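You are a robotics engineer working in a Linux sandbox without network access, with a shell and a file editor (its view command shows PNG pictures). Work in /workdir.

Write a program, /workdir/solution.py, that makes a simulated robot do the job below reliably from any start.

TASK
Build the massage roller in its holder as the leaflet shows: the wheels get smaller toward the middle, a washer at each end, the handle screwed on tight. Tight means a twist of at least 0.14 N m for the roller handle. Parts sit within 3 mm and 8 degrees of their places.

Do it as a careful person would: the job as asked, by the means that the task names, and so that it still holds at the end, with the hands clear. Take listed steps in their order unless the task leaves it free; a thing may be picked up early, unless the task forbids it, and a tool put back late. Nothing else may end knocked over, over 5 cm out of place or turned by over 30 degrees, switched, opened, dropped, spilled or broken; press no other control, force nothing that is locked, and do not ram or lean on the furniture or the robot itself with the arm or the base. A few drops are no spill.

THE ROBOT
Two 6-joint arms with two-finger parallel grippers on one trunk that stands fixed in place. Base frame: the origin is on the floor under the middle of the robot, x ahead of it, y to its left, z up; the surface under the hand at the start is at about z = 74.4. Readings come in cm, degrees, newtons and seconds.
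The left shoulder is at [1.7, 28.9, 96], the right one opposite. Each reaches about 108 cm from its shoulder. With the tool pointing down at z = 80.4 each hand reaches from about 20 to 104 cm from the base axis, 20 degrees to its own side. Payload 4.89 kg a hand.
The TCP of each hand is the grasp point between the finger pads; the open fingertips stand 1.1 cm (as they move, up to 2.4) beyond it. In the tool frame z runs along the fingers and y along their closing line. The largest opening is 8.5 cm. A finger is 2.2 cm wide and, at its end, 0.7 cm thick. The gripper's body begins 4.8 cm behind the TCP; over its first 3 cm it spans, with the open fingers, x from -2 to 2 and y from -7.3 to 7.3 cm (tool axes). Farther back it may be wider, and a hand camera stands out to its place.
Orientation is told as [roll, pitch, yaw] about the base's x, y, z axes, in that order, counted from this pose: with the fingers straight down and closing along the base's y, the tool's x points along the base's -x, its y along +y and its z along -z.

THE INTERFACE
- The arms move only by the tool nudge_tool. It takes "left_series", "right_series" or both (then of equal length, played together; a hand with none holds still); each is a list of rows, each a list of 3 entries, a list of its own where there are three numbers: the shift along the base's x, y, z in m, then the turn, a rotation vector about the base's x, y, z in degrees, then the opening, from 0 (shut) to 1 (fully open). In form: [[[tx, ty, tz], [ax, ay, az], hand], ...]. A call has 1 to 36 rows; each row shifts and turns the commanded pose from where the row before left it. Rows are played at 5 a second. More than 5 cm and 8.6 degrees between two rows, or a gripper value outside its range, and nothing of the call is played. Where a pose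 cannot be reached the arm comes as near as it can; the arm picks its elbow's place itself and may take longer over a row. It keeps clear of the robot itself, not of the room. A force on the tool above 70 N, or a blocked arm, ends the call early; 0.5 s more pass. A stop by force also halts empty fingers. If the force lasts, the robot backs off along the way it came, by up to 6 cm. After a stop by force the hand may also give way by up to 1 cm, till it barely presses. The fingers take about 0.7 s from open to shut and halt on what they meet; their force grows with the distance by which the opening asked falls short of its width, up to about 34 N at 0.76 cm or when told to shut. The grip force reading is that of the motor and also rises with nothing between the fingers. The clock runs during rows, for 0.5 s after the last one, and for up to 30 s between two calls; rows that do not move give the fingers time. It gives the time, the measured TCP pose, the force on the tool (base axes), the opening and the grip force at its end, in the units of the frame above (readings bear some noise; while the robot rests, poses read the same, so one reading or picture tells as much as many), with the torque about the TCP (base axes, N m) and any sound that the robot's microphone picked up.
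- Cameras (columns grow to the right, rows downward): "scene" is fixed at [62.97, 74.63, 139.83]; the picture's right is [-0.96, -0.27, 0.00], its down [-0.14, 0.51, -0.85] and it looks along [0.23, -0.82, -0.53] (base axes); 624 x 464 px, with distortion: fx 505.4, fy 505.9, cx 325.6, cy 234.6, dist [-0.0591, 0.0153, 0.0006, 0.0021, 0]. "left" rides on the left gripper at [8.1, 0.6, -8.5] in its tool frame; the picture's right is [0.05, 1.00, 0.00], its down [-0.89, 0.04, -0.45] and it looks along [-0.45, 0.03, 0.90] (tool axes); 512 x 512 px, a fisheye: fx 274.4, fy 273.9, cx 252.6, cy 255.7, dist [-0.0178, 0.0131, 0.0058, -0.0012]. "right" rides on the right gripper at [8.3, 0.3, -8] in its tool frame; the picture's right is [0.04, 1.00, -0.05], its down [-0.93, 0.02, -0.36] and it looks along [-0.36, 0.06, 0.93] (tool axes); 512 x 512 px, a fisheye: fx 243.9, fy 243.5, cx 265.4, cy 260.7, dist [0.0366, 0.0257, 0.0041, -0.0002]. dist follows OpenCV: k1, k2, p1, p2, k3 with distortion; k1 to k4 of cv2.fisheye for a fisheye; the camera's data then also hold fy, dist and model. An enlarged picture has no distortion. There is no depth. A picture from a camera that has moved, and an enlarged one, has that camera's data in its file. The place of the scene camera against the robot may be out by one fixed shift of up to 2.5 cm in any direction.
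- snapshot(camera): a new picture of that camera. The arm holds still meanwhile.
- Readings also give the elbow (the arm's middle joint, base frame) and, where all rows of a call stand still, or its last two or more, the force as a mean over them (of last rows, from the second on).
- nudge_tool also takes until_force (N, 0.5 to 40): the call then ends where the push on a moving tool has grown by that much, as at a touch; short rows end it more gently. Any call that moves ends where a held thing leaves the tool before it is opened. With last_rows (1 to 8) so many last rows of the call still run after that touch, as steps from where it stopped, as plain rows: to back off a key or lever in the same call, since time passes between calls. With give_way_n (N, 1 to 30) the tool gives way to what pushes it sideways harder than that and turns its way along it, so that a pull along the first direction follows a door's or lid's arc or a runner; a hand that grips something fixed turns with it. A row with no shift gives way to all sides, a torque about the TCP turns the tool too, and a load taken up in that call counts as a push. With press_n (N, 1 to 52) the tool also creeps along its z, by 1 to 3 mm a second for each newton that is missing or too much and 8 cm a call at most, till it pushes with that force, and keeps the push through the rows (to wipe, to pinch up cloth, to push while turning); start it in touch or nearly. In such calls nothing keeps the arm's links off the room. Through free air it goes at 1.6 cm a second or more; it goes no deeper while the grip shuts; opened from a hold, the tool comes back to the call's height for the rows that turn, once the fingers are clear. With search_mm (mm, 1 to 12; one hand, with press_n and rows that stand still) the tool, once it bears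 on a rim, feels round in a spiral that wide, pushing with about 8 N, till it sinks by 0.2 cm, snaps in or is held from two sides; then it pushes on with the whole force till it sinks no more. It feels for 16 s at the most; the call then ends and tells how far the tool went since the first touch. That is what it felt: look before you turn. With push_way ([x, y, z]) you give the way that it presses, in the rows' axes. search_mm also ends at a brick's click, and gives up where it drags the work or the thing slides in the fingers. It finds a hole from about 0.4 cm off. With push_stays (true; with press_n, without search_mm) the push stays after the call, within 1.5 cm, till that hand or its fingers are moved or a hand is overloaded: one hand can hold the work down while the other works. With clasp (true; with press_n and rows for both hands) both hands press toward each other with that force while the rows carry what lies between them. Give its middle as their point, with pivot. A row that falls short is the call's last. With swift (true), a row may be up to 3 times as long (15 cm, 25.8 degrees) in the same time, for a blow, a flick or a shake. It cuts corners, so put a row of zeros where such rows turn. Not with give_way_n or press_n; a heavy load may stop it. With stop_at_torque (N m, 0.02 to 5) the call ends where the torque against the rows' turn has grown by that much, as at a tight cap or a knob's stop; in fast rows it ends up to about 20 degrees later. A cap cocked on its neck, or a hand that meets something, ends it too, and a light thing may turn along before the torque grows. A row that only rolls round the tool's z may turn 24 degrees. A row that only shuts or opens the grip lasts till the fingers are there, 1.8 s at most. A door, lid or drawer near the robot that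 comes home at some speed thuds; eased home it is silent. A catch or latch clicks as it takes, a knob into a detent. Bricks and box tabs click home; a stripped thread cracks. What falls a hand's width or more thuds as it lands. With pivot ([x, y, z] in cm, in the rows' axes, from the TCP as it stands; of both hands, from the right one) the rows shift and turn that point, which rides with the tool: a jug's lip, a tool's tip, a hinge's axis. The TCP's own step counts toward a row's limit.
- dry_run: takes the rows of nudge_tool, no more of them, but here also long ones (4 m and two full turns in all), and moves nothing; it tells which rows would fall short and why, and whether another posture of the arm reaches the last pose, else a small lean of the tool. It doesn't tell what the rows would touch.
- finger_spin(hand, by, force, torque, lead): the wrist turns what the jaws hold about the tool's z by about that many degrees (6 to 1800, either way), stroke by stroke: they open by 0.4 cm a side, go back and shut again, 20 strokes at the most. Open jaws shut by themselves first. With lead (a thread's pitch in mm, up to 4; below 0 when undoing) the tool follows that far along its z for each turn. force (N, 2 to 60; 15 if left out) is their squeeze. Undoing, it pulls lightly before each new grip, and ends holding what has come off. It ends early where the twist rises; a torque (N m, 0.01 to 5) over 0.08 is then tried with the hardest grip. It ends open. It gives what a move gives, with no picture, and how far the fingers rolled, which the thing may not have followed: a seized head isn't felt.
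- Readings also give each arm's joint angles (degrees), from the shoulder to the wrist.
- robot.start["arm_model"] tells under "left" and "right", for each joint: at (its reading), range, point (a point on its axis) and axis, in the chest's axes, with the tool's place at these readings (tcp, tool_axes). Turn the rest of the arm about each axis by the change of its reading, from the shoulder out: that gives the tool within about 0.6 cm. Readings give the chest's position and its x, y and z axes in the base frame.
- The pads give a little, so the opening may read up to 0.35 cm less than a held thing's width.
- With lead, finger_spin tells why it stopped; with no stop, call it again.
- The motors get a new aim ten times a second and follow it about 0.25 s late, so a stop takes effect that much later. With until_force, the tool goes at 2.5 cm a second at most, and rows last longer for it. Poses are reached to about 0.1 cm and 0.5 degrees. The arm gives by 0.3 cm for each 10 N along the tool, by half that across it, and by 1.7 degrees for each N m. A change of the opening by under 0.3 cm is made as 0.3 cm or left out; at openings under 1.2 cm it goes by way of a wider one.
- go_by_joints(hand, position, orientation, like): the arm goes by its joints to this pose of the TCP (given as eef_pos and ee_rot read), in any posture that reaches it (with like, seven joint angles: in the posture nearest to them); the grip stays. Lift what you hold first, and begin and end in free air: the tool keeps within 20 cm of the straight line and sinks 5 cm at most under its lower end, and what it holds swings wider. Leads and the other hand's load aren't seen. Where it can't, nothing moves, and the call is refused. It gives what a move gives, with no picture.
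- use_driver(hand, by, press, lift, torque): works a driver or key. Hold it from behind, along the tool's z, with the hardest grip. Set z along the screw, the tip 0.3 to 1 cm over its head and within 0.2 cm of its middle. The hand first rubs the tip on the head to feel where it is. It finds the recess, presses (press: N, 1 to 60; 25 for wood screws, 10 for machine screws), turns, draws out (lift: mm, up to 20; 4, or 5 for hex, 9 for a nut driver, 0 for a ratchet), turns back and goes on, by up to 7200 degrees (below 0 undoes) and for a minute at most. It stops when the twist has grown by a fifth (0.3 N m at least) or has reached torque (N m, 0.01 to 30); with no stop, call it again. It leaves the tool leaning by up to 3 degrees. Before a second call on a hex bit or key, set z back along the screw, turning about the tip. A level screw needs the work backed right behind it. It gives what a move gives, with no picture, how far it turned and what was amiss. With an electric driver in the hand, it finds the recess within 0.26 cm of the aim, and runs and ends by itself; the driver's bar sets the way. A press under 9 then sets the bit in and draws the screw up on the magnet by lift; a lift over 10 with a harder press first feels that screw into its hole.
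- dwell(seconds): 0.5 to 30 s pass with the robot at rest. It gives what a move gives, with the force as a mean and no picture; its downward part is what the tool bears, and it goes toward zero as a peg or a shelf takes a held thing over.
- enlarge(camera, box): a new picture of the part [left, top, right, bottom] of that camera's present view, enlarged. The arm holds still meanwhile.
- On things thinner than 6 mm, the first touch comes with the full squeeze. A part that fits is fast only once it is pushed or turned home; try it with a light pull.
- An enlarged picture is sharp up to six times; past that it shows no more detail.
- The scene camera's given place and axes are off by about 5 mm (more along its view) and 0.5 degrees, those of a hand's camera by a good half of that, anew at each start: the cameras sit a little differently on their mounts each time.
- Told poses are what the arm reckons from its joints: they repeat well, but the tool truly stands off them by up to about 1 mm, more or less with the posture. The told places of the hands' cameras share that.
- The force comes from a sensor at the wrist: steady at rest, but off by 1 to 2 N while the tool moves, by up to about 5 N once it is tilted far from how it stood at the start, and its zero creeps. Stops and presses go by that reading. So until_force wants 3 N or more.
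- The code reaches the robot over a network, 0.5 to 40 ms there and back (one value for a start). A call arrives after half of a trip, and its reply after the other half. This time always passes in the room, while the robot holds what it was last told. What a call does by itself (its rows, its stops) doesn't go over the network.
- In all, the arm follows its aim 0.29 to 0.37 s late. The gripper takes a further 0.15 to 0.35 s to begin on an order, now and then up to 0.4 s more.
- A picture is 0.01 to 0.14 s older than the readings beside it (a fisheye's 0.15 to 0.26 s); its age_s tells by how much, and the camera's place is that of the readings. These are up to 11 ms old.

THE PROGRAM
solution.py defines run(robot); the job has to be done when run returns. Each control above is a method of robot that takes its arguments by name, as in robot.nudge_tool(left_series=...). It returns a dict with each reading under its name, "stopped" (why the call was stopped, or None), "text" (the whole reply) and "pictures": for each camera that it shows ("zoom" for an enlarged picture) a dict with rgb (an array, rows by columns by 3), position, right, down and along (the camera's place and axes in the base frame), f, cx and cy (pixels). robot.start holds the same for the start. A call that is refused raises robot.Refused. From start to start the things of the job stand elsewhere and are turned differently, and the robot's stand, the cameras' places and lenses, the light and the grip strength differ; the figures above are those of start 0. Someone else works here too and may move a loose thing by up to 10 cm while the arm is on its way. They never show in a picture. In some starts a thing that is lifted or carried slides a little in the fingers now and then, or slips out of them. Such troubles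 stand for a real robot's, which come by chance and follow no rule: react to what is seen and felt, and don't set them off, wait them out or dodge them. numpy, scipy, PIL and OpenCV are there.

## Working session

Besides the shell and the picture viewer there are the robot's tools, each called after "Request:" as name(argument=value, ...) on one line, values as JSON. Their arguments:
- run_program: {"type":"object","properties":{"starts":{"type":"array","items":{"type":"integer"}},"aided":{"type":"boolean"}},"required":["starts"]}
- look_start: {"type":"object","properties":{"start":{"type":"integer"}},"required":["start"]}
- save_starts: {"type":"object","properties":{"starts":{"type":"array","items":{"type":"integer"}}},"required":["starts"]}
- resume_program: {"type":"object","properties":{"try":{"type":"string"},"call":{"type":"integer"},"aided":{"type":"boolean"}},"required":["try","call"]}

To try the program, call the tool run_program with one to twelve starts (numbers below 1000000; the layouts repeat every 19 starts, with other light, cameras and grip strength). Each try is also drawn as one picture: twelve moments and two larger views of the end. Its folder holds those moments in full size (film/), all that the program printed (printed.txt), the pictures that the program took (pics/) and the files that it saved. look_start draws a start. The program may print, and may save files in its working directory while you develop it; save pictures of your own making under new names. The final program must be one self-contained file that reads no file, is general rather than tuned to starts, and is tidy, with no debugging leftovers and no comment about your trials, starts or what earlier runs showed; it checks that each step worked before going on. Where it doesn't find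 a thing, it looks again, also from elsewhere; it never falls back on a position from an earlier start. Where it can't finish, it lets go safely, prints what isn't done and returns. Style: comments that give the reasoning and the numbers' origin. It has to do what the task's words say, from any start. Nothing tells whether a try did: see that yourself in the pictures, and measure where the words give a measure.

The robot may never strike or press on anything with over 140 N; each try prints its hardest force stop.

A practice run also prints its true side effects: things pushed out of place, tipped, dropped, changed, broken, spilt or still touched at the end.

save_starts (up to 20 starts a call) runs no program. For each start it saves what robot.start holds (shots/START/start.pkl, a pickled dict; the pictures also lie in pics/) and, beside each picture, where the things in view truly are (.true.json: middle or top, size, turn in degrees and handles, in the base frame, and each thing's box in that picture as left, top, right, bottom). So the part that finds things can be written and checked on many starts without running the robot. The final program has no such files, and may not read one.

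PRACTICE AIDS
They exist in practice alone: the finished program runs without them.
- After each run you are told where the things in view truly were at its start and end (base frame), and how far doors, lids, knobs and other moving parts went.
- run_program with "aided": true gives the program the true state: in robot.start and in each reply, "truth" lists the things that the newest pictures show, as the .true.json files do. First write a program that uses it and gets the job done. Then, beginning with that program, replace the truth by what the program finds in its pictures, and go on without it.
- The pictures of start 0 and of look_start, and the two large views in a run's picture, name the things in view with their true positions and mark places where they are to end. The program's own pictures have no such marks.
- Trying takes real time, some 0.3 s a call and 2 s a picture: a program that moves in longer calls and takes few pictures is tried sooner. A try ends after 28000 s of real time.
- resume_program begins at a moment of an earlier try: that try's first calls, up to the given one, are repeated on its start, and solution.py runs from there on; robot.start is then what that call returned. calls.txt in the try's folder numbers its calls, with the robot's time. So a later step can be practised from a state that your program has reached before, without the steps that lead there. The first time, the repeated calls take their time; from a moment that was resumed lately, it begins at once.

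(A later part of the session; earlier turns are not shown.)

```bash
cd /workdir && ls && ls dev runs | head -100 && cat dev/src.py
```

```text
data
dev
pics
runs
shots
solution.py
start0
dev:
base.py
collect.py
dl.py
m.png
mont.py
src.py
tab.py
tab2.py
v1.py
v2.py
v3.py
wrap.py

runs:
002_start1
004_start8
005_start8
006_start8
007_start8
008_start8
009_start0
009_start15
009_start3
010_start0
010_start1
010_start11
010_start14
010_start15
010_start16
010_start18
010_start2
010_start32
010_start5
010_start6
010_start9
"""Build the massage roller: thread two washers and eight wheels on the axle, screw the handle on.

Wheels and washers are taken with the hand leaning by 40 degrees. The hand's camera then stands
right above the part and looks down its hole, the rod passes the palm, and both arms reach the rod.
The handle is first stood on its bored end, so that it can be taken from above and spun.

Lengths are in cm and angles in degrees, in the base frame unless said otherwise.
"""
from dataclasses import dataclass, replace

import cv2
import numpy as np
from scipy import ndimage, optimize, signal
from scipy.spatial.transform import Rotation


@dataclass(frozen=True)
class Kind:
    name: str
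    radius: float
    thickness: float


# Measured sizes of a middling kit. A kit is larger or smaller as a whole; its scale is found
# from the height of the rod.
WASHER = Kind("washer", 1.49, 0.76)
LARGE_TOOTHED = Kind("large toothed wheel", 2.72, 1.44)
LARGE_SMOOTH = Kind("large smooth wheel", 2.49, 1.44)
SMALL_TOOTHED = Kind("small toothed wheel", 2.14, 1.44)
SMALL_SMOOTH = Kind("small smooth wheel", 1.90, 1.44)
HOLE_RADII = (0.41, 0.58)          # spans the bore and the rim of its chamfer
HANDLE_LENGTH, HANDLE_FLATS, HANDLE_CORNERS = 6.73, 2.50, 2.89
MAT_HALF = np.array([13.0, 29.85])
MAT_THICKNESS = 0.75
HOLDER_RADIUS, HOLDER_HEIGHT = 2.65, 3.47
HOLDER_AHEAD = 2.87                # of the mat's middle
SHOULDER_HEIGHT, TIP_HEIGHT = 7.12, 21.58   # of the axle, above the mat
TIP_RADIUS = 0.29                  # the bright end face inside the chamfer
LEAD_IN, THREAD_RUN = 0.73, 0.44   # the handle slips on so far, then screws down so far
PITCH_MM = 1.25

# The leaflet's order from the bottom up: the wheels get smaller toward the middle.
LOWER_HALF = [WASHER, LARGE_TOOTHED, LARGE_SMOOTH, SMALL_TOOTHED, SMALL_SMOOTH]
ORDER = LOWER_HALF + LOWER_HALF[::-1]

# The task asks for 0.14 N m; the wrist's reading scatters by some 0.03, the pads slip at 0.45.
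TWIST_ASKED, TWIST_PROVED = 0.25, 0.2

FULL_OPENING = 8.5
LEAN = 40.0           # the camera is 9.2 beside and 10.6 behind a pad's corner: this puts it on top
FINGER_ROOM = 1.3     # opening beyond a part's width
TOUCH = 4.0           # N; the force reading is off by up to 2 N while the tool moves
TABLE_GUESS = 74.4    # the stated rough height of the work surface
ATTEMPTS = 8
UP = np.array([0.0, 0.0, 1.0])


class Setback(Exception):
    """A step did not work out; the job goes on from a fresh look."""


class GiveUp(Exception):
    """The job cannot be finished."""


def level(angle):
    """Level unit vector(s) at this angle from the base's x."""
    angle = np.radians(angle)
    return np.stack([np.cos(angle), np.sin(angle), np.zeros_like(angle)], -1)


def at_height(point, z):
    return np.array([point[0], point[1], z])


def apart(a, b):
    """Distance of two points as seen from above."""
    return float(np.hypot(a[0] - b[0], a[1] - b[1]))


def fingertip(width):
    """How far the fingertips stand beyond the TCP: 2.4 shut and 1.1 open, on a 5.7 cm link."""
    return np.sqrt(5.7 ** 2 - (width / 2 - 0.6) ** 2) - 3.27


# ---------------------------------------------------------------------------------------------
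# Pictures
# ---------------------------------------------------------------------------------------------

class View:
    """A picture with its camera. mount_error is a shift and a turn (radians) in camera axes."""

    def __init__(self, picture, mount_error):
        self.picture = picture
        self.mount_error = mount_error

    def camera(self):
        told = np.array([self.picture[axis] for axis in ("right", "down", "along")])
        place = self.picture["position"] + self.mount_error[:3] @ told
        return place, Rotation.from_rotvec(self.mount_error[3:]).as_matrix() @ told

    def pixels(self, points):
        lens = self.picture
        place, axes = self.camera()
        local = (points - place) @ axes.T
        if lens.get("model") == "fisheye":
            aside = np.hypot(local[..., 0], local[..., 1]) + 1e-9
            angle = np.arctan2(aside, local[..., 2])
            gain = angle * np.polyval([*lens["dist"][::-1], 1], angle ** 2) / aside
        else:
            gain = 1 / np.maximum(local[..., 2], 1e-3)
        focal = [lens["f"], lens.get("fy", lens["f"])]
        return local[..., :2] * gain[..., None] * focal + [lens["cx"], lens["cy"]]

    def colours(self, points):
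        """Log colours at a 2-D array of points: shadow and exposure then only add a constant."""
        rgb = cv2.remap(self.picture["rgb"].astype(np.float32), self.pixels(points).astype(np.float32),
                        None, cv2.INTER_LINEAR, borderMode=cv2.BORDER_REPLICATE)
        return np.log(rgb + 12)   # the offset tames the grain in dark places

    def plan(self, middle, half, step):
        """The level square about middle, as if seen from straight above: points and colours."""
        ticks = np.arange(-round(half / step), round(half / step) + 1) * step
        points = np.stack(np.meshgrid(ticks, ticks, [0.0], indexing="ij"), -1)[:, :, 0] + middle
        return points, self.colours(points)

    def slide(self, point, z):
        """The point at height z that shows at the same pixel."""
        place = self.camera()[0]
        return place + (point - place) * (z - place[2]) / (point[2] - place[2])


@dataclass
class Disc:
    """A loose wheel or washer; place is the middle of its upper face."""
    kind: Kind
    place: np.ndarray


@dataclass
class Handle:
    """The handle's outline from above. axis is its long way; corner points to a hexagon corner."""
    place: np.ndarray
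    length: float
    width: float
    axis: float
    corner: float

    @property
    def standing(self):
        return self.length < 1.5 * self.width   # 1.15 for the hexagon, 2.3 lying


def warmth(colours):
    """Red over blue: against the table, wood has 0.2 and more, a washer 0, the mat about -0.2."""
    return colours[..., 0] - colours[..., 2]


def slope(image, blur):
    """The gradient as complex numbers, for each channel."""
    blur = (blur, blur, 0)
    return ndimage.gaussian_filter(image, blur, (1, 0, 0)) + 1j * ndimage.gaussian_filter(image, blur, (0, 1, 0))


def ring_votes(field, radius, fold):
    """For each pixel, how well the field points away from it on a ring (radius in pixels)."""
    ticks = np.arange(-int(radius + 3), int(radius + 3) + 1)
    offset = ticks[:, None] + 1j * ticks
    weight = np.exp(-(abs(offset) - radius) ** 2)
    kernel = weight * np.exp(-1j * fold * np.angle(-offset)) / weight.sum()
    return signal.fftconvolve(field, kernel, "same").real


def find_circle(view, guess, radii, search, bright):
    """Middle of the most complete level circle near guess that is brighter (or darker) inside."""
    step = radii[1] / 40
    sign = -1 if bright else 1
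    points, colours = view.plan(guess, search + 1.15 * radii[1], step)
    field = sign * slope(colours, 1.2).mean(-1)
    field /= abs(field) + 0.01   # faint and strong edges count alike, the grain does not
    tried = np.arange(radii[0], radii[1], step)
    votes = np.array([ring_votes(field, radius / step, 1) for radius in tried])
    votes[:, np.linalg.norm(points - guess, axis=-1) > search] = 0
    k, i, j = np.unravel_index(votes.argmax(), votes.shape)
    if votes[k, i, j] < 0.4:     # stray edges reach about 0.25
        return None
    # Refine on the steepest place along each of 72 spokes.
    spokes = level(np.arange(0, 360, 5))
    along = tried[k] + np.arange(-16, 17) * step / 4
    profile = view.colours(points[i, j] + along[:, None, None] * spokes).mean(-1)
    edge = along[(sign * ndimage.gaussian_filter1d(np.exp(profile), 4, 0, 1, mode="nearest")).argmax(0)]
    fit = optimize.least_squares(lambda p: spokes[:, :2] @ p[:2] + p[2] - edge, [0, 0, tried[k]],
                                 loss="cauchy", f_scale=step)
    return points[i, j] + at_height(fit.x, 0)


def disc_kind(view, middle, neutral):
    """Which part has its hole at middle, or None. neutral is the table's warmth in this camera."""
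    radii = np.arange(0.7, 3.4, 0.03)
    colours = view.colours(middle + radii[:, None, None] * level(np.arange(128) * 360 / 128))
    if colours[radii < 1.1].std((0, 1)).mean() > 0.2:   # a part's face is even: 0.15 at most
        return None
    # A low percentile over the spokes leaves out neighbours and the flank that shows at a slant.
    warm = np.percentile(warmth(colours), 40, axis=1)
    face, ground = np.median(warm[radii < 1.2]), np.median(warm[radii > 3.1])
    if face - neutral < 0.12:
        shade = np.median(colours.mean(-1), axis=1)
        return WASHER if shade[radii < 1.2].mean() > shade[radii > 1.7].mean() - 0.05 else None
    radius = radii[np.argmax((warm < (face + ground) / 2) & (radii > 1.2))]
    if not 1.65 < radius < 3.0:
        return None
    # Eleven to fifteen teeth ripple the brightness round the rim.
    rim = colours.mean(-1)[(radii > 0.75 * radius) & (radii < radius)].mean(0)
    toothed = np.linalg.norm(np.fft.rfft(rim)[10:33]) / 64 > 0.055
    if radius > 2.22:
        return LARGE_TOOTHED if toothed else LARGE_SMOOTH
    return SMALL_TOOTHED if toothed else SMALL_SMOOTH


def find_discs(view, middle, half, neutral):
    """Wheels and washers in the square about middle, found by the round edge of their holes."""
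    step = 0.07
    points, colours = view.plan(middle, half, step)
    field = slope(colours, 1)
    field = (field ** 2).sum(-1) / ((abs(field) ** 2).sum(-1) + 0.0012)   # squared: either contrast
    votes = ring_votes(field, 0.48 / step, 2)
    peaks = (votes == ndimage.maximum_filter(votes, 21)) & (votes > 0.67)  # holes have 0.75 and more
    found = [Disc(disc_kind(view, place, neutral), place) for place in points[peaks]]
    return [disc for disc in found if disc.kind]


def find_handles(view, middle, half, neutral, known):
    """Patches of wood that may be the handle, likeliest first. known: circles of other wood."""
    step = half / 200
    points, colours = view.plan(middle, half, step)
    colours = ndimage.gaussian_filter(colours, (1, 1, 0))
    wood = (warmth(colours) - neutral > 0.2) & (colours[..., 0] > np.log(60))   # not the black fingers
    for place, radius in known:
        wood &= np.linalg.norm(points - view.slide(place, middle[2]), axis=-1) > radius
    brush = cv2.getStructuringElement(cv2.MORPH_ELLIPSE, (int(0.25 / step) * 2 + 1,) * 2)
    wood = cv2.morphologyEx(wood.astype(np.uint8), cv2.MORPH_OPEN, brush)
    found = []
    for contour in cv2.findContours(wood, cv2.RETR_EXTERNAL, cv2.CHAIN_APPROX_NONE)[0]:
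        outline = points[contour[:, 0, 1], contour[:, 0, 0], :2].astype(np.float32)
        centre, (length, width), axis = cv2.minAreaRect(outline)
        if length < width:
            length, width, axis = width, length, axis + 90
        if 2.3 < width < 4.6 and length < 9.5 and cv2.contourArea(outline) > 0.62 * length * width:
            spoke = (outline - centre) @ [1, 1j]
            corner = np.angle((spoke ** 6).sum(), deg=True) / 6
            found.append(Handle(at_height(centre, middle[2]), length, width, axis, corner))
    return sorted(found, key=lambda h: abs(h.length - HANDLE_LENGTH) + 2 * abs(h.width - HANDLE_CORNERS))


def bore_contrast(view, face, normal):
    """How much darker the middle of this end face of the handle is than the wood all round it."""
    side = np.cross(normal, UP if abs(normal[2]) < 0.5 else level(0))
    turn = level(np.arange(0, 360, 15))
    ring = turn[:, :1] * side + turn[:, 1:2] * np.cross(normal, side)
    # The face's place is known to a few millimetres only, so the best of nearby places counts.
    middles = np.array([face + a * normal + b * side
                        for a in np.arange(-0.6, 0.61, 0.05) for b in np.arange(-0.3, 0.31, 0.1)])
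    inner, outer = (view.colours(middles[:, None] + radius * ring)[..., 0] for radius in (0.22, 0.72))
    return float((np.percentile(outer, 15, axis=1) - inner.mean(1)).max())


def mat_outline(view, middle, half):
    """Outline points of the largest teal patch. The mat fills a third to a half of the square."""
    points, colours = view.plan(middle, half, half / 200)
    teal = ndimage.gaussian_filter(colours[..., 1] + colours[..., 2] - 2 * colours[..., 0], 1)
    band = abs(points[..., 0] - middle[0]) < 21
    table, mat = np.percentile(teal[band], [30, 82])
    mask = cv2.morphologyEx(((teal > (table + mat) / 2) & band).astype(np.uint8), cv2.MORPH_OPEN, np.ones((7, 7)))
    contours = cv2.findContours(mask, cv2.RETR_EXTERNAL, cv2.CHAIN_APPROX_SIMPLE)[0]
    if not contours:
        return np.zeros((0, 2), np.float32)
    contour = max(contours, key=cv2.contourArea)
    return points[contour[:, 0, 1], contour[:, 0, 0], :2].astype(np.float32)


@dataclass
class Mat:
    """The work board: the middle of its top, and the direction of its short side."""
    middle: np.ndarray
    ahead: float

    @staticmethod
    def around(outline, z):
        """The mat that has this outline, or None if the size is not the mat's."""
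        if len(outline) < 4:
            return None
        centre, size, angle = cv2.minAreaRect(outline)
        if size[0] > size[1]:
            size, angle = size[::-1], angle + 90
        if np.abs(np.array(size) / (2 * MAT_HALF) - 1).max() > 0.13:
            return None
        return Mat(at_height(centre, z), (angle + 90) % 180 - 90)

    @property
< truncated lines 354-824 >
...     arm.move(arm.pose.shifted(4 * UP))

    def let_go(self, arm):
        arm.load = None
        arm.grip(min(FULL_OPENING, arm.width + FINGER_ROOM + 0.3))

    def lower_onto_mat(self, arm, pose):
        """Set the load down at this pose by touch, let go and rise."""
        self.travel(arm, pose.shifted(3 * UP))
        arm.feel(pose.shifted(-0.8 * UP), step=0.2)
        place = arm.where(arm.load.middle)
        self.let_go(arm)
        arm.move(arm.pose.shifted(7 * UP))
        return place

    def put_down(self, arm):
        """Put the load on a free part of the mat, as it is held."""
        load = arm.load
        poses = [Pose.placing(load.middle, spot + UP * load.height, heading, arm.pose.lean)
                 for spot in self.free_spots(arm, load.radius + 1)[:8]
                 for heading in (arm.pose.heading, arm.easy_heading, arm.easy_heading + 45 * arm.inward)]
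        return self.lower_onto_mat(arm, self.easiest(arm, poses, load.width + 2, rise=7))

    # ----- Wheels and washers -----

    def take_disc(self, disc):
        """Look at the disc again, pick it up, and give the arm that holds it."""
        arm, kind = self.call(self.arm_for(disc.place)), disc.kind
        view = self.look_down(arm, at_height(disc.place, self.mat.z), 40, 14)
        self.discs = [other for other in self.discs if other is not disc]
        seen = [other for other in self.note(arm, view, disc.place, 13) if other.kind is kind]
        if not seen:
            raise Setback(f"the {kind.name} is no longer where it lay")
        disc = min(seen, key=lambda other: apart(other.place, disc.place))
        radius, thickness = self.scale * kind.radius, self.scale * kind.thickness

        # With its middle past the mat's edge a disc lies on the table, or leans on that edge.
        beyond = self.off_mat(disc.place)
        ground = arm.mat_z - self.scale * MAT_THICKNESS * (beyond > 0.05)
        leaning = -0.1 < beyond < radius + 0.2
        # The pads' lowest corners go level with the disc's middle, just clear of the ground.
        corner = np.array([-1.0, 0, fingertip(2 * radius)])
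        gap = 0.17 if kind is WASHER else 0.27
        width = 2 * radius + FINGER_ROOM
        pose = self.easiest(arm, [Pose.placing(corner, at_height(disc.place, ground + gap), heading, LEAN)
                                  for heading in range(-30, 391, 6)], width, but=disc, rise=8)
        arm.opening = width
        self.travel(arm, pose.shifted(4 * UP))
        face = at_height(disc.place, ground + thickness)
        hole = find_circle(arm.look(face, 3), face, HOLE_RADII, 0.6, bright=False)
        if hole is None:
            raise Setback(f"the {kind.name} is no longer under the hand")
        self.discs = [other for other in self.discs if other is not disc]
        # Between teeth the grip reads up to 0.5 less than the diameter.
        self.close_on(arm, pose.shifted(hole - face), kind.name, hole - UP * thickness / 2, radius,
                      thickness / 2, (2 * radius - 0.65, 2 * radius + 0.25))
        return arm, leaning

    def thread(self, arm, kind):
        """Bring the held disc's hole over the rod and lower it to its seat. False if it won't go on."""
        half = UP * self.scale * kind.thickness / 2
        over = self.easiest(arm, [Pose.placing(arm.load.middle, arm.tip + 4.5 * UP, heading, LEAN)
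                                  for heading in range(15, 346, 10)], arm.width)
        self.travel(arm, over)
        for _ in range(3):
            # The disc may have shifted in the fingers, so its hole is measured last thing.
            arm.move(Pose.placing(arm.load.middle, arm.tip + half + 1.5 * UP, over.heading, LEAN))
            face = arm.where(arm.load.middle) + half
            hole = find_circle(arm.look(face, 2), face, HOLE_RADII, 1.0, bright=False)
            if hole is None:
                break
            arm.load.middle = (hole - half - arm.pose.tcp) @ arm.axes
            on_tip = Pose.placing(arm.load.middle, arm.tip + half, over.heading, LEAN)
            if not arm.feel(on_tip.shifted(0.7 * UP)) and not arm.feel(on_tip.shifted(-1.2 * UP), 6, step=0.2):
                self.run_down(arm, on_tip)
                return True
        arm.move(over)
        return False

    def run_down(self, arm, on_tip):
        """Lower the threaded disc along the rod, let go and leave upward."""
        seat = self.seat(self.threaded)
        # The camera rides over the rod, so the two lowest parts slide their last bit by themselves.
        deepest = arm.tip[2] + 2.5 - (on_tip.tcp + on_tip.axes @ arm.camera_place)[2]
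        arm.load = None   # once on the rod it can only end up on the stack
        self.threaded += 1
        if not arm.feel(on_tip.shifted(UP * max(seat + 0.6, deepest)), 8, step=0.5) and seat > deepest:
            arm.feel(on_tip.shifted(UP * (seat - 0.15)), step=0.15)
        self.let_go(arm)
        arm.move(on_tip.shifted(4 * UP))

    def add_disc(self):
        """Put the next part of the leaflet's order on the rod."""
        kind = ORDER[self.threaded]
        if not self.loose(kind) and not self.survey(lambda: self.loose(kind)):
            raise GiveUp(f"no {kind.name} was found")
        disc = min(self.loose(kind), key=lambda disc: self.arm_for(disc.place) not in self.working)
        for _ in range(3):
            arm, leaning = self.take_disc(disc)
            if not leaning and self.thread(arm, kind):
                return
            # It sits askew in the fingers: laid on the mat it is level again.
            disc = Disc(kind, at_height(self.put_down(arm), self.mat.z + self.scale * kind.thickness))
            self.discs.append(disc)
        raise Setback(f"the {kind.name} does not go on the rod")

    # ----- The handle -----

    def see_handle(self, arm):
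        """Measure the handle from straight above."""
        for height in (40, 24, 24, 24):
            middle = at_height(self.handle.place, arm.mat_z + self.scale * HANDLE_FLATS / 2)
            half = 14 if height > 30 else 7
            view = self.look_down(arm, middle, height, half)
            seen = find_handles(view, middle, half, arm.neutral, self.other_wood())
            if not seen:
                break
            self.handle = handle = seen[0]
            if handle.standing:
                handle.place = view.slide(handle.place, arm.mat_z + self.scale * HANDLE_LENGTH)
            if height < 30 and apart(handle.place, middle) < 0.7:
                return view
        self.handle = None
        raise Setback("the handle is no longer where it was")

    def bored_end(self, arm):
        """The direction in which the lying handle's bore opens, from a slanting look at one end."""
        handle = self.handle
        middle = handle.place - UP * MAT_THICKNESS * np.clip(self.off_mat(handle.place) / 3, 0, 1)
        # The camera stands off the end and faces it, so that the fingers are out of the way.
        poses = [Pose.placing(arm.camera_place, middle + 15 * level(end) + 19 * UP, heading, LEAN)
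                 for end in (handle.axis, handle.axis + 180) for heading in range(0, 361, 15)
                 if level(end) @ level(heading) < -0.55]
        arm.opening = FULL_OPENING
        self.travel(arm, self.easiest(arm, [pose for pose in poses if self.is_free(arm, pose)]))
        end = handle.axis + 180 * (level(handle.axis) @ level(arm.pose.heading) > 0)
        face = middle + level(end) * self.scale * HANDLE_LENGTH / 2
        bored = bore_contrast(arm.look(face, 3), face, level(end)) > 0.15
        return end if bored else end + 180

    def take_handle(self, arm, pose, width):
        handle = self.handle
        height = self.scale * (HANDLE_LENGTH if handle.standing else HANDLE_FLATS) / 2
        arm.opening = width
        self.travel(arm, pose.shifted(UP * (7 if handle.standing else 4)))
        self.handle = None
        self.close_on(arm, pose, "handle", at_height(handle.place, arm.mat_z + height), 3.6, height,
                      (self.scale * HANDLE_FLATS - 0.3, self.scale * HANDLE_CORNERS + 0.2))

    def stand_handle(self, arm):
        """Stand the lying handle on its bored end, or else lay it where that can be done."""
        bore = self.bored_end(arm)
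        handle, pad = self.handle, np.array([0, 0, 1.4])
        width = HANDLE_CORNERS + 1.8
        handy = 180 - 80 * arm.inward   # fingers pointing inward: the wrist stays high at any lean
        # Taken with the camera's side 20 degrees low and tipped by a quarter turn, it stands upright.
        hold = handle.place - 1.2 * level(bore) + 0.2 * UP
        pose = Pose.placing(pad, hold, (bore + 180) % 360, -20.0)
        hull = arm.hull(pose, width)
        if (abs(pose.heading - handy) < 100 and self.off_mat(handle.place) < -1 and hull
                and self.clearance(*hull, but=handle) > 1.2 and self.is_free(arm, pose.shifted(8 * UP))):
            lean, height, length = 70.0, HANDLE_LENGTH / 2, HANDLE_CORNERS
            headings = [handy + turn for turn in (0, -15, 15)]
        else:
            hold = handle.place + UP * (0.3 - MAT_THICKNESS * np.clip(self.off_mat(handle.place) / 3, 0, 1))
            poses = [Pose.placing(pad, hold, handle.axis + 180 * half_turns + slack, lean)
                     for lean in (0.0, 20.0, LEAN) for half_turns in range(-2, 4) for slack in (0, -9, 9)]
            pose = self.easiest(arm, poses, width, but=handle, rise=8)
            lean, height, length = pose.lean, HANDLE_FLATS / 2, HANDLE_LENGTH
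            headings = [handy if level(bore) @ level(pose.heading) < 0 else (handy + 180) % 360]
        self.take_handle(arm, pose, width)
        arm.load.height = self.scale * height
        poses = [Pose.placing(arm.load.middle, spot + UP * arm.load.height, heading, lean)
                 for heading in headings[:1] for spot in self.free_spots(arm, 11)[:12]]
        place = self.lower_onto_mat(arm, self.easiest(arm, poses, width, rise=7))
        self.handle = Handle(place, length, HANDLE_CORNERS, handy, 0.0)

    def mount_handle(self, arm):
        """Take the standing handle from above by two flats and set its bore on the rod."""
        handle, length = self.handle, self.scale * HANDLE_LENGTH
        depth = 2.7   # of the TCP under the handle's top: the fingertips end 1.6 above its foot
        width = HANDLE_CORNERS + 1.8
        # Near heading 180 the wrist has room for the strokes either way.
        poses = [Pose(handle.place - depth * UP, heading, 0.0) for heading in handle.corner % 60 + np.arange(60, 300, 60)]
        pose = self.easiest(arm, [pose for pose in poses if abs(pose.heading - 180) < 65], width, but=handle, rise=8)
        self.take_handle(arm, pose, width)
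        on_tip = replace(pose, tcp=arm.tip + UP * (length - depth))
        self.travel(arm, on_tip.shifted(1.5 * UP))
        arm.move(on_tip.shifted(1.2 * UP))
        arm.feel(on_tip.shifted(-(LEAD_IN + 0.3) * UP), step=0.15)
        if arm.pose.tcp[2] > on_tip.tcp[2] - LEAD_IN / 2:
            arm.hold_still(3, press_n=6, search_mm=4)
        if arm.pose.tcp[2] > on_tip.tcp[2] - LEAD_IN / 2:
            raise Setback("the handle's bore did not find the rod")

    def screw_handle(self, arm):
        """Spin the handle down, then prove the twist with a small turn in a hard grip."""
        arm.load = None
        for _ in range(4):
            reply = arm.read(self.robot.finger_spin(hand=arm.side, by=1800, force=15, torque=TWIST_ASKED, lead=PITCH_MM))
            arm.opening = arm.width
            if not reply["stopped"]:
                continue
            arm.grip(0)
            slack = arm.twist
            arm.play([(np.zeros(3), -2 * UP)] * 4 + [(np.zeros(3), np.zeros(3))] * 4)
            twist = arm.twist - slack
            self.let_go(arm)
            if twist > TWIST_PROVED:
                self.tight = True
                break
        self.leave_handle(arm)
        if not self.tight:
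            raise GiveUp("the handle does not tighten")

    def leave_handle(self, arm):
        """Draw the open fingers off sideways: the stretched arm may not reach high enough to lift off."""
        arm.grip(FULL_OPENING)
        way = level(arm.pose.heading)
        way *= np.sign(way @ (arm.pivot - arm.pose.tcp))
        arm.move(arm.pose.shifted(3 * way + UP), arm.pose.shifted(9 * way + 7 * UP))

    def add_handle(self):
        builder = min(self.arms, key=lambda arm: apart(arm.pivot, self.tip))
        for _ in range(5):
            if self.handle is None and not self.survey(lambda: self.handle):
                raise GiveUp("the handle was not found")
            arm = self.call(builder if self.handle.standing else self.arm_for(self.handle.place))
            view = self.see_handle(arm)
            if not self.handle.standing:
                self.stand_handle(arm)
            elif arm is builder:
                if bore_contrast(view, self.handle.place, UP) > 0.15:
                    raise GiveUp("the handle stands on its closed end")
                self.mount_handle(arm)
                self.screw_handle(arm)
                return
        raise Setback("the handle could not be stood up")

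    # ----- The whole -----

    def clear_hands(self):
        """Put down whatever is held and lift the hands out from among the parts."""
        for arm in self.working:
            if arm.load and arm.width > arm.load.width - 0.8:
                arm.move(arm.pose.shifted(2 * UP))
                self.put_down(arm)
            else:
                self.let_go(arm)
                arm.move(arm.pose.no_lower_than(self.mat.z + 10))

    def persist(self, step, *args):
        """Do a step; after a setback, clear the hands and try it again."""
        for attempt in range(ATTEMPTS):
            try:
                if attempt and self.mat:
                    self.clear_hands()
                return step(*args)
            except Setback as setback:
                print(f"Trying again: {setback}.")
        raise GiveUp("a step failed again and again")

    def build(self):
        self.persist(self.find_mat)
        for arm in self.arms:
            self.persist(self.calibrate, arm)
        self.persist(self.measure_mat)
        for arm in reversed(self.arms):
            self.persist(self.touch_mat, arm)
        while self.threaded < len(ORDER):
            self.persist(self.add_disc)
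        self.persist(self.add_handle)

    def withdraw(self):
        if self.mat:
            self.clear_hands()
            for arm in self.arms:
                self.park(arm)


def run(robot):
    job = Job(robot)
    for stage in (job.build, job.withdraw):
        try:
            stage()
        except (GiveUp, Setback, robot.Refused) as reason:
            print(f"Stopped: {reason}.")
    if job.tight:
        print("The roller is built and its handle is tight.")
    else:
        missing = [kind.name for kind in ORDER[job.threaded:]] + ["handle screwed on tight"]
        print("Not done: " + ", ".join(missing) + ".")
```

```bash
cd /workdir && cat dev/wrap.py dev/dl.py dev/v3.py dev/mont.py
```

```text
# ===== development wrapper =====
import pickle as _pk, traceback as _tb
_run=run
_S={'n':0,'truth':[],'shots':[],'log':open('log.txt','w')}
def _L(*a): print(*a,file=_S['log'],flush=True)
np.set_printoptions(precision=2,suppress=True,linewidth=200)
class _Rb:
    def __init__(s,r): s._r=r;s.start=r.start;s.Refused=r.Refused
    def __getattr__(s,name):
        f=getattr(s._r,name)
        def g(**kw):
            _S['n']+=1
            r=f(**kw)
            who=[x.name for x in _tb.extract_stack() if x.name not in('g','w','play','follow','persist','build','run','hold_still','<module>','_run_code','_run_module_as_main','run_path','_run_module_code','<listcomp>')]
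            if name in('enlarge','snapshot'):
                p=dict(list(r['pictures'].values())[0]);p['rgb']=cv2.imencode('.png',p['rgb'])[1]
                _S['truth']=r.get('truth',[])
                _S['shots'].append(dict(n=_S['n'],who=who,pic=p,truth=_S['truth'],side=kw['camera']))
                a=[x for x in _S['job'].arms if x.side==kw['camera']]
                if a:
                    a=a[0];_S['shots'][-1].update(err=a.mount_error.copy(),neutral=a.neutral,tcp=a.pose.tcp,axes=a.axes,width=a.width,mat_z=a.mat_z,scale=_S['job'].scale)
                    held=[(t['name'],t['centre'],t['tilt']) for t in _S['truth'] if a.load and a.load.name in t['name'] and np.linalg.norm(np.array(t['centre'])-a.pose.tcp)<5]
                    _L(_S['n'],name,'/'.join(who),*(['HELD',held,'model',a.where(a.load.middle)] if held else []))
            else:
                sd=kw.get('hand') or ('left' if 'left_series' in kw else 'right')
                extra=[l for l in r['text'].split('\n') if not l.startswith(('left_','right_','chest','time','left joints','right joints','stopped'))]
                _L(_S['n'],r['time'],'/'.join(who),sd[0],r[sd+'_eef_pos'],r[sd+'_ee_rot'],'F',r[sd+'_ft_force'],'Tz',r[sd+'_ft_torque'][2],'w',r[sd+'_gripper_width'],('STOP '+r['stopped'][:130]) if r['stopped'] else '',extra or '')
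            return r
        return g
def _trace(owner,name,fmt):
    f=owner[name] if isinstance(owner,dict) else getattr(owner,name)
    def w(*a,**k):
        try: r=f(*a,**k)
        except (Setback,GiveUp) as e:
            _L('  !!',name,repr(e));raise
        try: _L('  >>',name,fmt(r,*a,**k))
        except Exception as e: _L('  >>',name,'fmt',repr(e))
        return r
    if isinstance(owner,dict): owner[name]=w
    else: setattr(owner,name,w)
def _tr(n): return [(t['centre'],t['foot_top_z'],t['yaw'],t['tilt'],t['size']) for t in _S['truth'] if n in t['name']]
_trace(globals(),'find_circle',lambda r,v,g,*a,**k:(g,r,a))
_trace(globals(),'bore_contrast',lambda r,*a:round(r,2))
_trace(Job,'calibrate',lambda r,j,a:(a.side,'err',a.mount_error[:3],np.degrees(a.mount_error[3:]),'tip',a.tip,'matz',round(a.mat_z,2),'scale',round(j.scale,3),_tr('axle')))
_trace(Job,'touch_mat',lambda r,j,a:(a.side,round(a.mat_z,2)))
_trace(Job,'measure_mat',lambda r,j:(j.mat,[round(a.neutral,2) for a in j.arms],_tr('roller work'),len(j.discs),j.handle))
_trace(Job,'note',lambda r,j,*a:([(d.kind.name,d.place,round(float(j.off_mat(d.place)),2)) for d in r],j.handle))
_trace(Job,'see_handle',lambda r,j,*a:(j.handle,_tr('roller handle')))
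for _n in('add_disc','add_handle','clear_hands','bored_end','survey','thread'): _trace(Job,_n,lambda r,j,*a:(r,j.threaded))
_ji=Job.__init__
def _init(j,r): _S['job']=j;_ji(j,r)
Job.__init__=_init
def run(robot):
    try: _run(_Rb(robot))
    finally: _pk.dump(_S['shots'],open('shots.pkl','wb'))
import pickle,glob,cv2,numpy as np,os,sys
sys.path.insert(0,'/workdir/dev');sys.path.insert(0,'/workdir')
from mont import mont
def load():
    D={}
    for f in sorted(glob.glob('/workdir/data/*.pkl'),key=lambda f:int(os.path.basename(f)[:-4])):
        d=pickle.load(open(f,'rb'))
        for s in d['shots']: s['pic']['rgb']=cv2.imdecode(s['pic']['rgb'],1)
        D[int(os.path.basename(f)[:-4])]=d
    return D
def show(ims,cols,size=None): mont([np.ascontiguousarray(i[...,::-1]) if i.ndim==3 else i for i in ims],cols,'/workdir/dev/m.png',size)
from dl import *
from src import *
import src
np.set_printoptions(precision=2,suppress=True,linewidth=200)
D=load();bad=0;tot=0;bc=[];amp={}
for k,d in D.items():
    zm=np.median([t['foot_top_z'][0] for t in d['T'] if 'wheel' in t['name']]);neutral={}
    ax=[t for t in d['T'] if 'axle' in t['name']][0];o=[]
    for s in d['shots']:
        v=View(s['pic'],np.zeros(6))
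        if s['tag']=='raw':
            m=Mat.around(mat_outline(v,np.array([76,ax['centre'][1]+8,75.15]),48),75.15)
            o.append(m and (m.point(HOLDER_AHEAD,0)-ax['centre'])[:2])
            p,c=v.plan(at_height(s['tcp'],zm),18,.3);off=(abs(m.local(p))-MAT_HALF).max(-1);neutral[s['side']]=np.median(warmth(c)[abs(off-2.5)<1])
        if s['tag'] in('wide','high'):
            half=22 if s['tag']=='wide' else 12
            for q in find_discs(v,at_height(s['c'],zm+1.2),half,neutral[s['side']]):
                t=min(s['truth'],key=lambda t:apart(t['centre'],q.place));tot+=1
                if apart(t['centre'],q.place)>1.6 or q.kind.name not in t['name']: print('BAD',k,s['tag'],q.kind.name,q.place,t['name'],t['centre'],s['c'])
        if s['tag']=='tip':
            f=find_circle(v,at_height(ax['centre'],zm+3.47),(.88*HOLDER_RADIUS,1.12*HOLDER_RADIUS),2,True);t=find_circle(v,s['c'],(.8*TIP_RADIUS,1.2*TIP_RADIUS),.8,True)
            if f is None or t is None: print('notip',k)
        if s['tag']=='near':
            if find_circle(v,s['c'],HOLE_RADII,.9,False) is None: print('nohole',k,s['t']['name'])
        if s['tag']=='handle':
            h=find_handles(v,s['c'],5,neutral['right'],[])[0];o.append(np.array([h.length,h.width,h.axis]))
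        if s['tag']=='end':
            e=level(s['t']['yaw'])*s['e']
            if abs(e@level(h.axis))>.9: bc.append((k,s['e'],round(bore_contrast(v,h.place+e*3.35,e),2)))
    print(k,*o)
print(tot,bc)
import sys,cv2,numpy as np
def mont(ims,cols,out,size=None):
    if size: ims=[cv2.resize(i,(int(i.shape[1]*size/max(i.shape[:2])),int(i.shape[0]*size/max(i.shape[:2]))),interpolation=cv2.INTER_AREA if size<max(i.shape[:2]) else cv2.INTER_CUBIC) for i in ims]
    h=max(i.shape[0] for i in ims);w=max(i.shape[1] for i in ims)
    rows=-(-len(ims)//cols);M=np.zeros((rows*h,cols*w,3),np.uint8)
    for k,i in enumerate(ims):
        if i.ndim==2: i=np.dstack([i]*3)
        M[k//cols*h:k//cols*h+i.shape[0],k%cols*w:k%cols*w+i.shape[1]]=i
    cv2.imwrite(out,M)
if __name__=='__main__':
    mont([cv2.imread(f) for f in sys.argv[3:]],int(sys.argv[1]),'/workdir/dev/m.png',int(sys.argv[2]) or None)
```

```bash
cd /workdir && sed -n 278,560p dev/src.py
```

```text
    return points[contour[:, 0, 1], contour[:, 0, 0], :2].astype(np.float32)


@dataclass
class Mat:
    """The work board: the middle of its top, and the direction of its short side."""
    middle: np.ndarray
    ahead: float

    @staticmethod
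    def around(outline, z):
        """The mat that has this outline, or None if the size is not the mat's."""
        if len(outline) < 4:
            return None
        centre, size, angle = cv2.minAreaRect(outline)
        if size[0] > size[1]:
            size, angle = size[::-1], angle + 90
        if np.abs(np.array(size) / (2 * MAT_HALF) - 1).max() > 0.13:
            return None
        return Mat(at_height(centre, z), (angle + 90) % 180 - 90)

    @property
    def z(self):
        return self.middle[2]

    def point(self, ahead, left):
        return self.middle + ahead * level(self.ahead) + left * level(self.ahead + 90)

    def local(self, points):
        return (points - self.middle) @ level(np.array([self.ahead, self.ahead + 90])).T


# ---------------------------------------------------------------------------------------------
# Arms
# ---------------------------------------------------------------------------------------------

TOOL_DOWN = np.diag([-1.0, 1.0, -1.0])


@dataclass(frozen=True)
class Pose:
    """heading: the side on which the camera stands out. lean: the wrist's lean away from that side.

    The heading is not wrapped, so that turning from one to another never crosses the wrist's stop.
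    """
    tcp: np.ndarray
    heading: float
    lean: float

    @staticmethod
    def placing(tool_point, place, heading, lean):
        """The pose that brings this point of the tool to that place."""
        return Pose(place - Pose(place, heading, lean).axes @ tool_point, heading, lean)

    @property
    def axes(self):
        return Rotation.from_euler("ZY", [self.heading - 180, self.lean], degrees=True).as_matrix() @ TOOL_DOWN

    def shifted(self, shift):
        return replace(self, tcp=self.tcp + shift)

    def no_lower_than(self, z):
        return self.shifted(UP * max(0.0, z - self.tcp[2]))

    def steps_to(self, goal, step):
        """Poses along the straight way, within a row's limits of 5 cm and 8.6 degrees."""
        shift, turn, tip = goal.tcp - self.tcp, goal.heading - self.heading, goal.lean - self.lean
        count = int(max(np.linalg.norm(shift) / step, np.hypot(turn, tip) / 7)) + 1
        return [Pose(self.tcp + t * shift, self.heading + t * turn, self.lean + t * tip)
                for t in np.arange(1, count + 1) / count]


class Arm:
    # From the arm model: TCP to wrist, the wrist's short link, the hand's offset from the arm's
    # plane, and upper arm plus forearm (81.7) less a margin against the stretched elbow.
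    HAND, LINK, OFFSET, SPAN = 24.2, 10.0, 13.4, 81.2

    def __init__(self, robot, side):
        self.robot, self.side = robot, side
        self.inward = 1 if side == "right" else -1
        self.easy_heading = 180 - 135 * self.inward   # fingers ahead and inward, wrist outside
        self.pivot = np.add(robot.start["chest position"], robot.start["arm_model"][side]["point"][0])
        self.pose = Pose(np.zeros(3), 180.0, 0.0)
        self.read(robot.start)
        self.opening = FULL_OPENING
        self.load = None            # what the fingers hold
        self.lens = robot.start["pictures"][side]
        self.camera_place = (self.lens["position"] - self.pose.tcp) @ self.axes
        self.camera_axes = {axis: self.lens[axis] @ self.axes for axis in ("right", "down", "along")}
        self.mount_error = np.zeros(6)
        self.neutral = 0.0          # the table's warmth in this camera
        self.tip = None             # the rod's tip and the mat's height by this arm's own reckoning
        self.mat_z = None

    def read(self, reply):
        self.axes = Rotation.from_euler("xyz", reply[self.side + "_ee_rot"], degrees=True).as_matrix() @ TOOL_DOWN
        heading = np.degrees(np.arctan2(self.axes[1, 1], self.axes[0, 1])) + 90
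        heading += 360 * round((self.pose.heading - heading) / 360)
        lean = np.degrees(np.arctan2(self.axes[2, 0], -self.axes[2, 2]))
        self.pose = Pose(np.array(reply[self.side + "_eef_pos"]), heading, lean)
        self.width = reply[self.side + "_gripper_width"]
        self.twist = reply[self.side + "_ft_torque"][2]
        return reply

    def where(self, tool_point):
        return self.pose.tcp + self.axes @ tool_point

    def wrist(self, pose):
        """The wrist's two joints for this pose, or None if the arm cannot take it."""
        x, _, z = pose.axes.T
        outer = pose.tcp - self.HAND * z
        out = outer - self.pivot
        bearing = np.degrees(np.arctan2(out[1], out[0])
                             - self.inward * np.arcsin(min(1.0, self.OFFSET / np.hypot(*out[:2]))))
        link = np.cross(z, level(bearing + 90))
        if np.linalg.norm(link) < 0.25:   # the wrist's axes would nearly line up
            return None
        link /= np.linalg.norm(link)
        out = out - self.LINK * link
        # The last joint stops 5 degrees short of where the camera points straight away from the arm.
        if x @ link > np.cos(np.radians(8)) or not 0 < pose.heading - bearing < 360:
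            return None
        if np.hypot(out @ level(bearing), out[2]) > self.SPAN:
            return None
        return np.array([outer, self.pivot + out])

    def hull(self, pose, width):
        """Middles and radii of balls that cover the hand and the wrist, or None out of reach."""
        wrist = self.wrist(pose)
        if wrist is None:
            return None
        end, half = fingertip(width), width / 2
        finger = [(x, half + 0.38 + 0.08 * back, end - back, 0.4 + 0.08 * back)
                  for x in (-0.75, 0, 0.75) for back in (0.35, 1.2, 2.0, 2.8)]
        finger += [(0, half + 1.4, end - 4.6, 1.7), (0, half + 1.8, end - 6.2, 2.0),
                   (0, 5.2, -6.5, 2.3), (0, 1.8, -6.5, 2.3)]
        body = [(0, 0, z, 4.3) for z in (-11, -15, -19)] + [(-4.2, 0, -8.4, 2.3)]
        camera = [(*(self.camera_place + [0.5, 0, -1.2]), 2.4)]
        balls = np.array(finger + [(x, -y, z, r) for x, y, z, r in finger] + body + camera)
        return np.vstack([pose.tcp + balls[:, :3] @ pose.axes.T, wrist]), np.append(balls[:, 3], [6.5, 6.5])

    def play(self, rows, **options):
        opening = float(np.clip(self.opening / FULL_OPENING, 0, 1))
        series = [[(shift / 100).tolist(), turn.tolist(), opening] for shift, turn in rows]
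        return self.read(self.robot.nudge_tool(**{self.side + "_series": series}, **options))

    def hold_still(self, rows, **options):
        return self.play([(np.zeros(3), np.zeros(3))] * rows, **options)

    def follow(self, goals, step, **options):
        """Go through these poses in straight lines. Gives the reason if the way ended early."""
        poses = []
        for start, goal in zip([self.pose, *goals], goals):
            poses += start.steps_to(goal, step)
        # 24 rows turn by less than half a turn, so the heading can be unwrapped after any stop.
        for first in range(0, len(poses), 24):
            rows, tcp, axes = [], self.pose.tcp, self.axes
            for pose in poses[first:first + 24]:
                turn = Rotation.from_matrix(pose.axes @ axes.T).as_rotvec(degrees=True)
                rows.append((pose.tcp - tcp, turn))
                tcp, axes = pose.tcp, pose.axes
            stopped = self.play(rows, **options)["stopped"]
            if stopped and self.load:
                self.hold_still(3)   # emptied fingers need a moment to shut
            if self.load and self.width < self.load.width - 0.8:
                raise Setback(f"the {self.load.name} slipped out of the fingers")
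            if stopped:
                return stopped
        return None

    def move(self, *goals):
        stopped = self.follow(goals, 3.5)
        if stopped or np.linalg.norm(self.pose.tcp - goals[-1].tcp) > 0.6:
            raise Setback(f"the {self.side} arm did not get there: {stopped}")

    def feel(self, goal, force=TOUCH, step=0.3):
        """Creep toward goal. True if something was touched on the way."""
        return self.follow([goal], step, until_force=force) is not None

    def grip(self, opening):
        self.opening = opening
        self.hold_still(2)

    def snapshot(self):
        self.hold_still(1)   # a picture is up to 0.26 s old: it must be of the arm at rest
        return View(self.robot.snapshot(camera=self.side)["pictures"][self.side], self.mount_error)

    def look(self, middle, half):
        """An enlarged picture of everything within half of middle."""
        self.hold_still(1)
        now = {axis: self.axes @ way for axis, way in self.camera_axes.items()}
        now = View({**self.lens, **now, "position": self.where(self.camera_place)}, self.mount_error)
        pixels = now.pixels(middle + half * level(np.arange(0, 360, 30)))
        low, high = pixels.min(0), pixels.max(0)
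        size = np.array(self.lens["rgb"].shape[1::-1])
        reach = np.clip((high - low).max() / 2, size.min() / 12, size.min() / 2 - 1)   # six times at most
        centre = np.clip((low + high) / 2, reach, size - 1 - reach)
        box = [int(round(edge)) for edge in (*(centre - reach), *(centre + reach))]
        return View(self.robot.enlarge(camera=self.side, box=box)["pictures"]["zoom"], self.mount_error)


@dataclass
class Load:
    """A held thing: the width it was gripped at, and its middle (tool frame) and outer radius."""
    name: str
    width: float
    middle: np.ndarray
    radius: float
    height: float    # of its middle when it is put down as it is held


# ---------------------------------------------------------------------------------------------
# The job
# ---------------------------------------------------------------------------------------------

class Job:
    def __init__(self, robot):
        self.robot = robot
        self.arms = [Arm(robot, "left"), Arm(robot, "right")]
        self.working = set()     # arms that are out over the mat
        self.mat = None
        self.tip = None
        self.scale = 1.0
        self.discs = []          # loose wheels and washers, as last seen
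        self.handle = None
        self.threaded = 0
        self.tight = False

    # ----- Room to move -----

    def seat(self, count):
        """Height of the top of a stack of so many parts, against the rod's tip."""
        return self.scale * (SHOULDER_HEIGHT + sum(kind.thickness for kind in ORDER[:count]) - TIP_HEIGHT)

    def off_mat(self, points):
        """How far beyond the mat's edge; below zero on the mat."""
        return (abs(self.mat.local(points)) - self.scale * MAT_HALF).max(-1)

    def posts(self, but=None):
        """Everything on the table as upright cylinders: x, y, top, radius."""
        posts = [(*self.tip, 0.6), (*(self.tip + UP * self.seat(self.threaded)), 2.9)]
        posts += [(*disc.place, self.scale * disc.kind.radius) for disc in self.discs if disc is not but]
        handle = self.handle
        if handle and handle is not but:
            top = self.mat.z + self.scale * (HANDLE_LENGTH if handle.standing else HANDLE_FLATS)
            for along in [0] if handle.standing else (-2.3, -1.15, 0, 1.15, 2.3):
                posts.append((*at_height(handle.place + along * level(handle.axis), top), 1.5))
        return np.array(posts)

    def clearance(self, middles, radii, but=None):
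        posts = self.posts(but)
        aside = np.linalg.norm(middles[:, None, :2] - posts[:, :2], axis=-1) - posts[:, 3]
        above = middles[:, None, 2] - posts[:, 2]
        return float((np.hypot(np.maximum(aside, 0), np.maximum(above, 0)) - radii[:, None]).min())

    def is_free(self, arm, pose):
        hull = arm.hull(pose, max(arm.width, arm.opening))
        if hull is None:
            return False
        middles, radii = hull
        if arm.load:
            middles = np.vstack([middles, pose.tcp + pose.axes @ arm.load.middle])
            radii = np.append(radii, arm.load.radius)
        return self.tip is None or self.clearance(middles, radii) > 0.9

    def parking(self, arm):
        """Beside the mat's near corner and above the rod, out of the other arm's way."""
        return Pose(self.mat.middle + [-18, -36 * arm.inward, 30], arm.easy_heading, 10.0)

    def travel(self, arm, goal):
        """Up, across and down, as low as the way is free: what slips then has less far to fall."""
        hub = replace(self.parking(arm), lean=0.0)
        for by_hub in (False, True):   # half a turn of the wrist needs the room near the robot
            for height in (8, 13, 19, 25, 28, 31):
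                first, last = (pose.no_lower_than(self.mat.z + height) for pose in (arm.pose, goal))
                between = [replace(hub, heading=pose.heading) for pose in (first, last)] if by_hub else []
                route = [first, *between, last]
                if all(self.is_free(arm, pose) for a, b in zip(route, route[1:]) for pose in a.steps_to(b, 1.5)):
                    arm.move(*route, goal)
                    return
        raise Setback(f"no free way for the {arm.side} arm")

    def park(self, arm):
```

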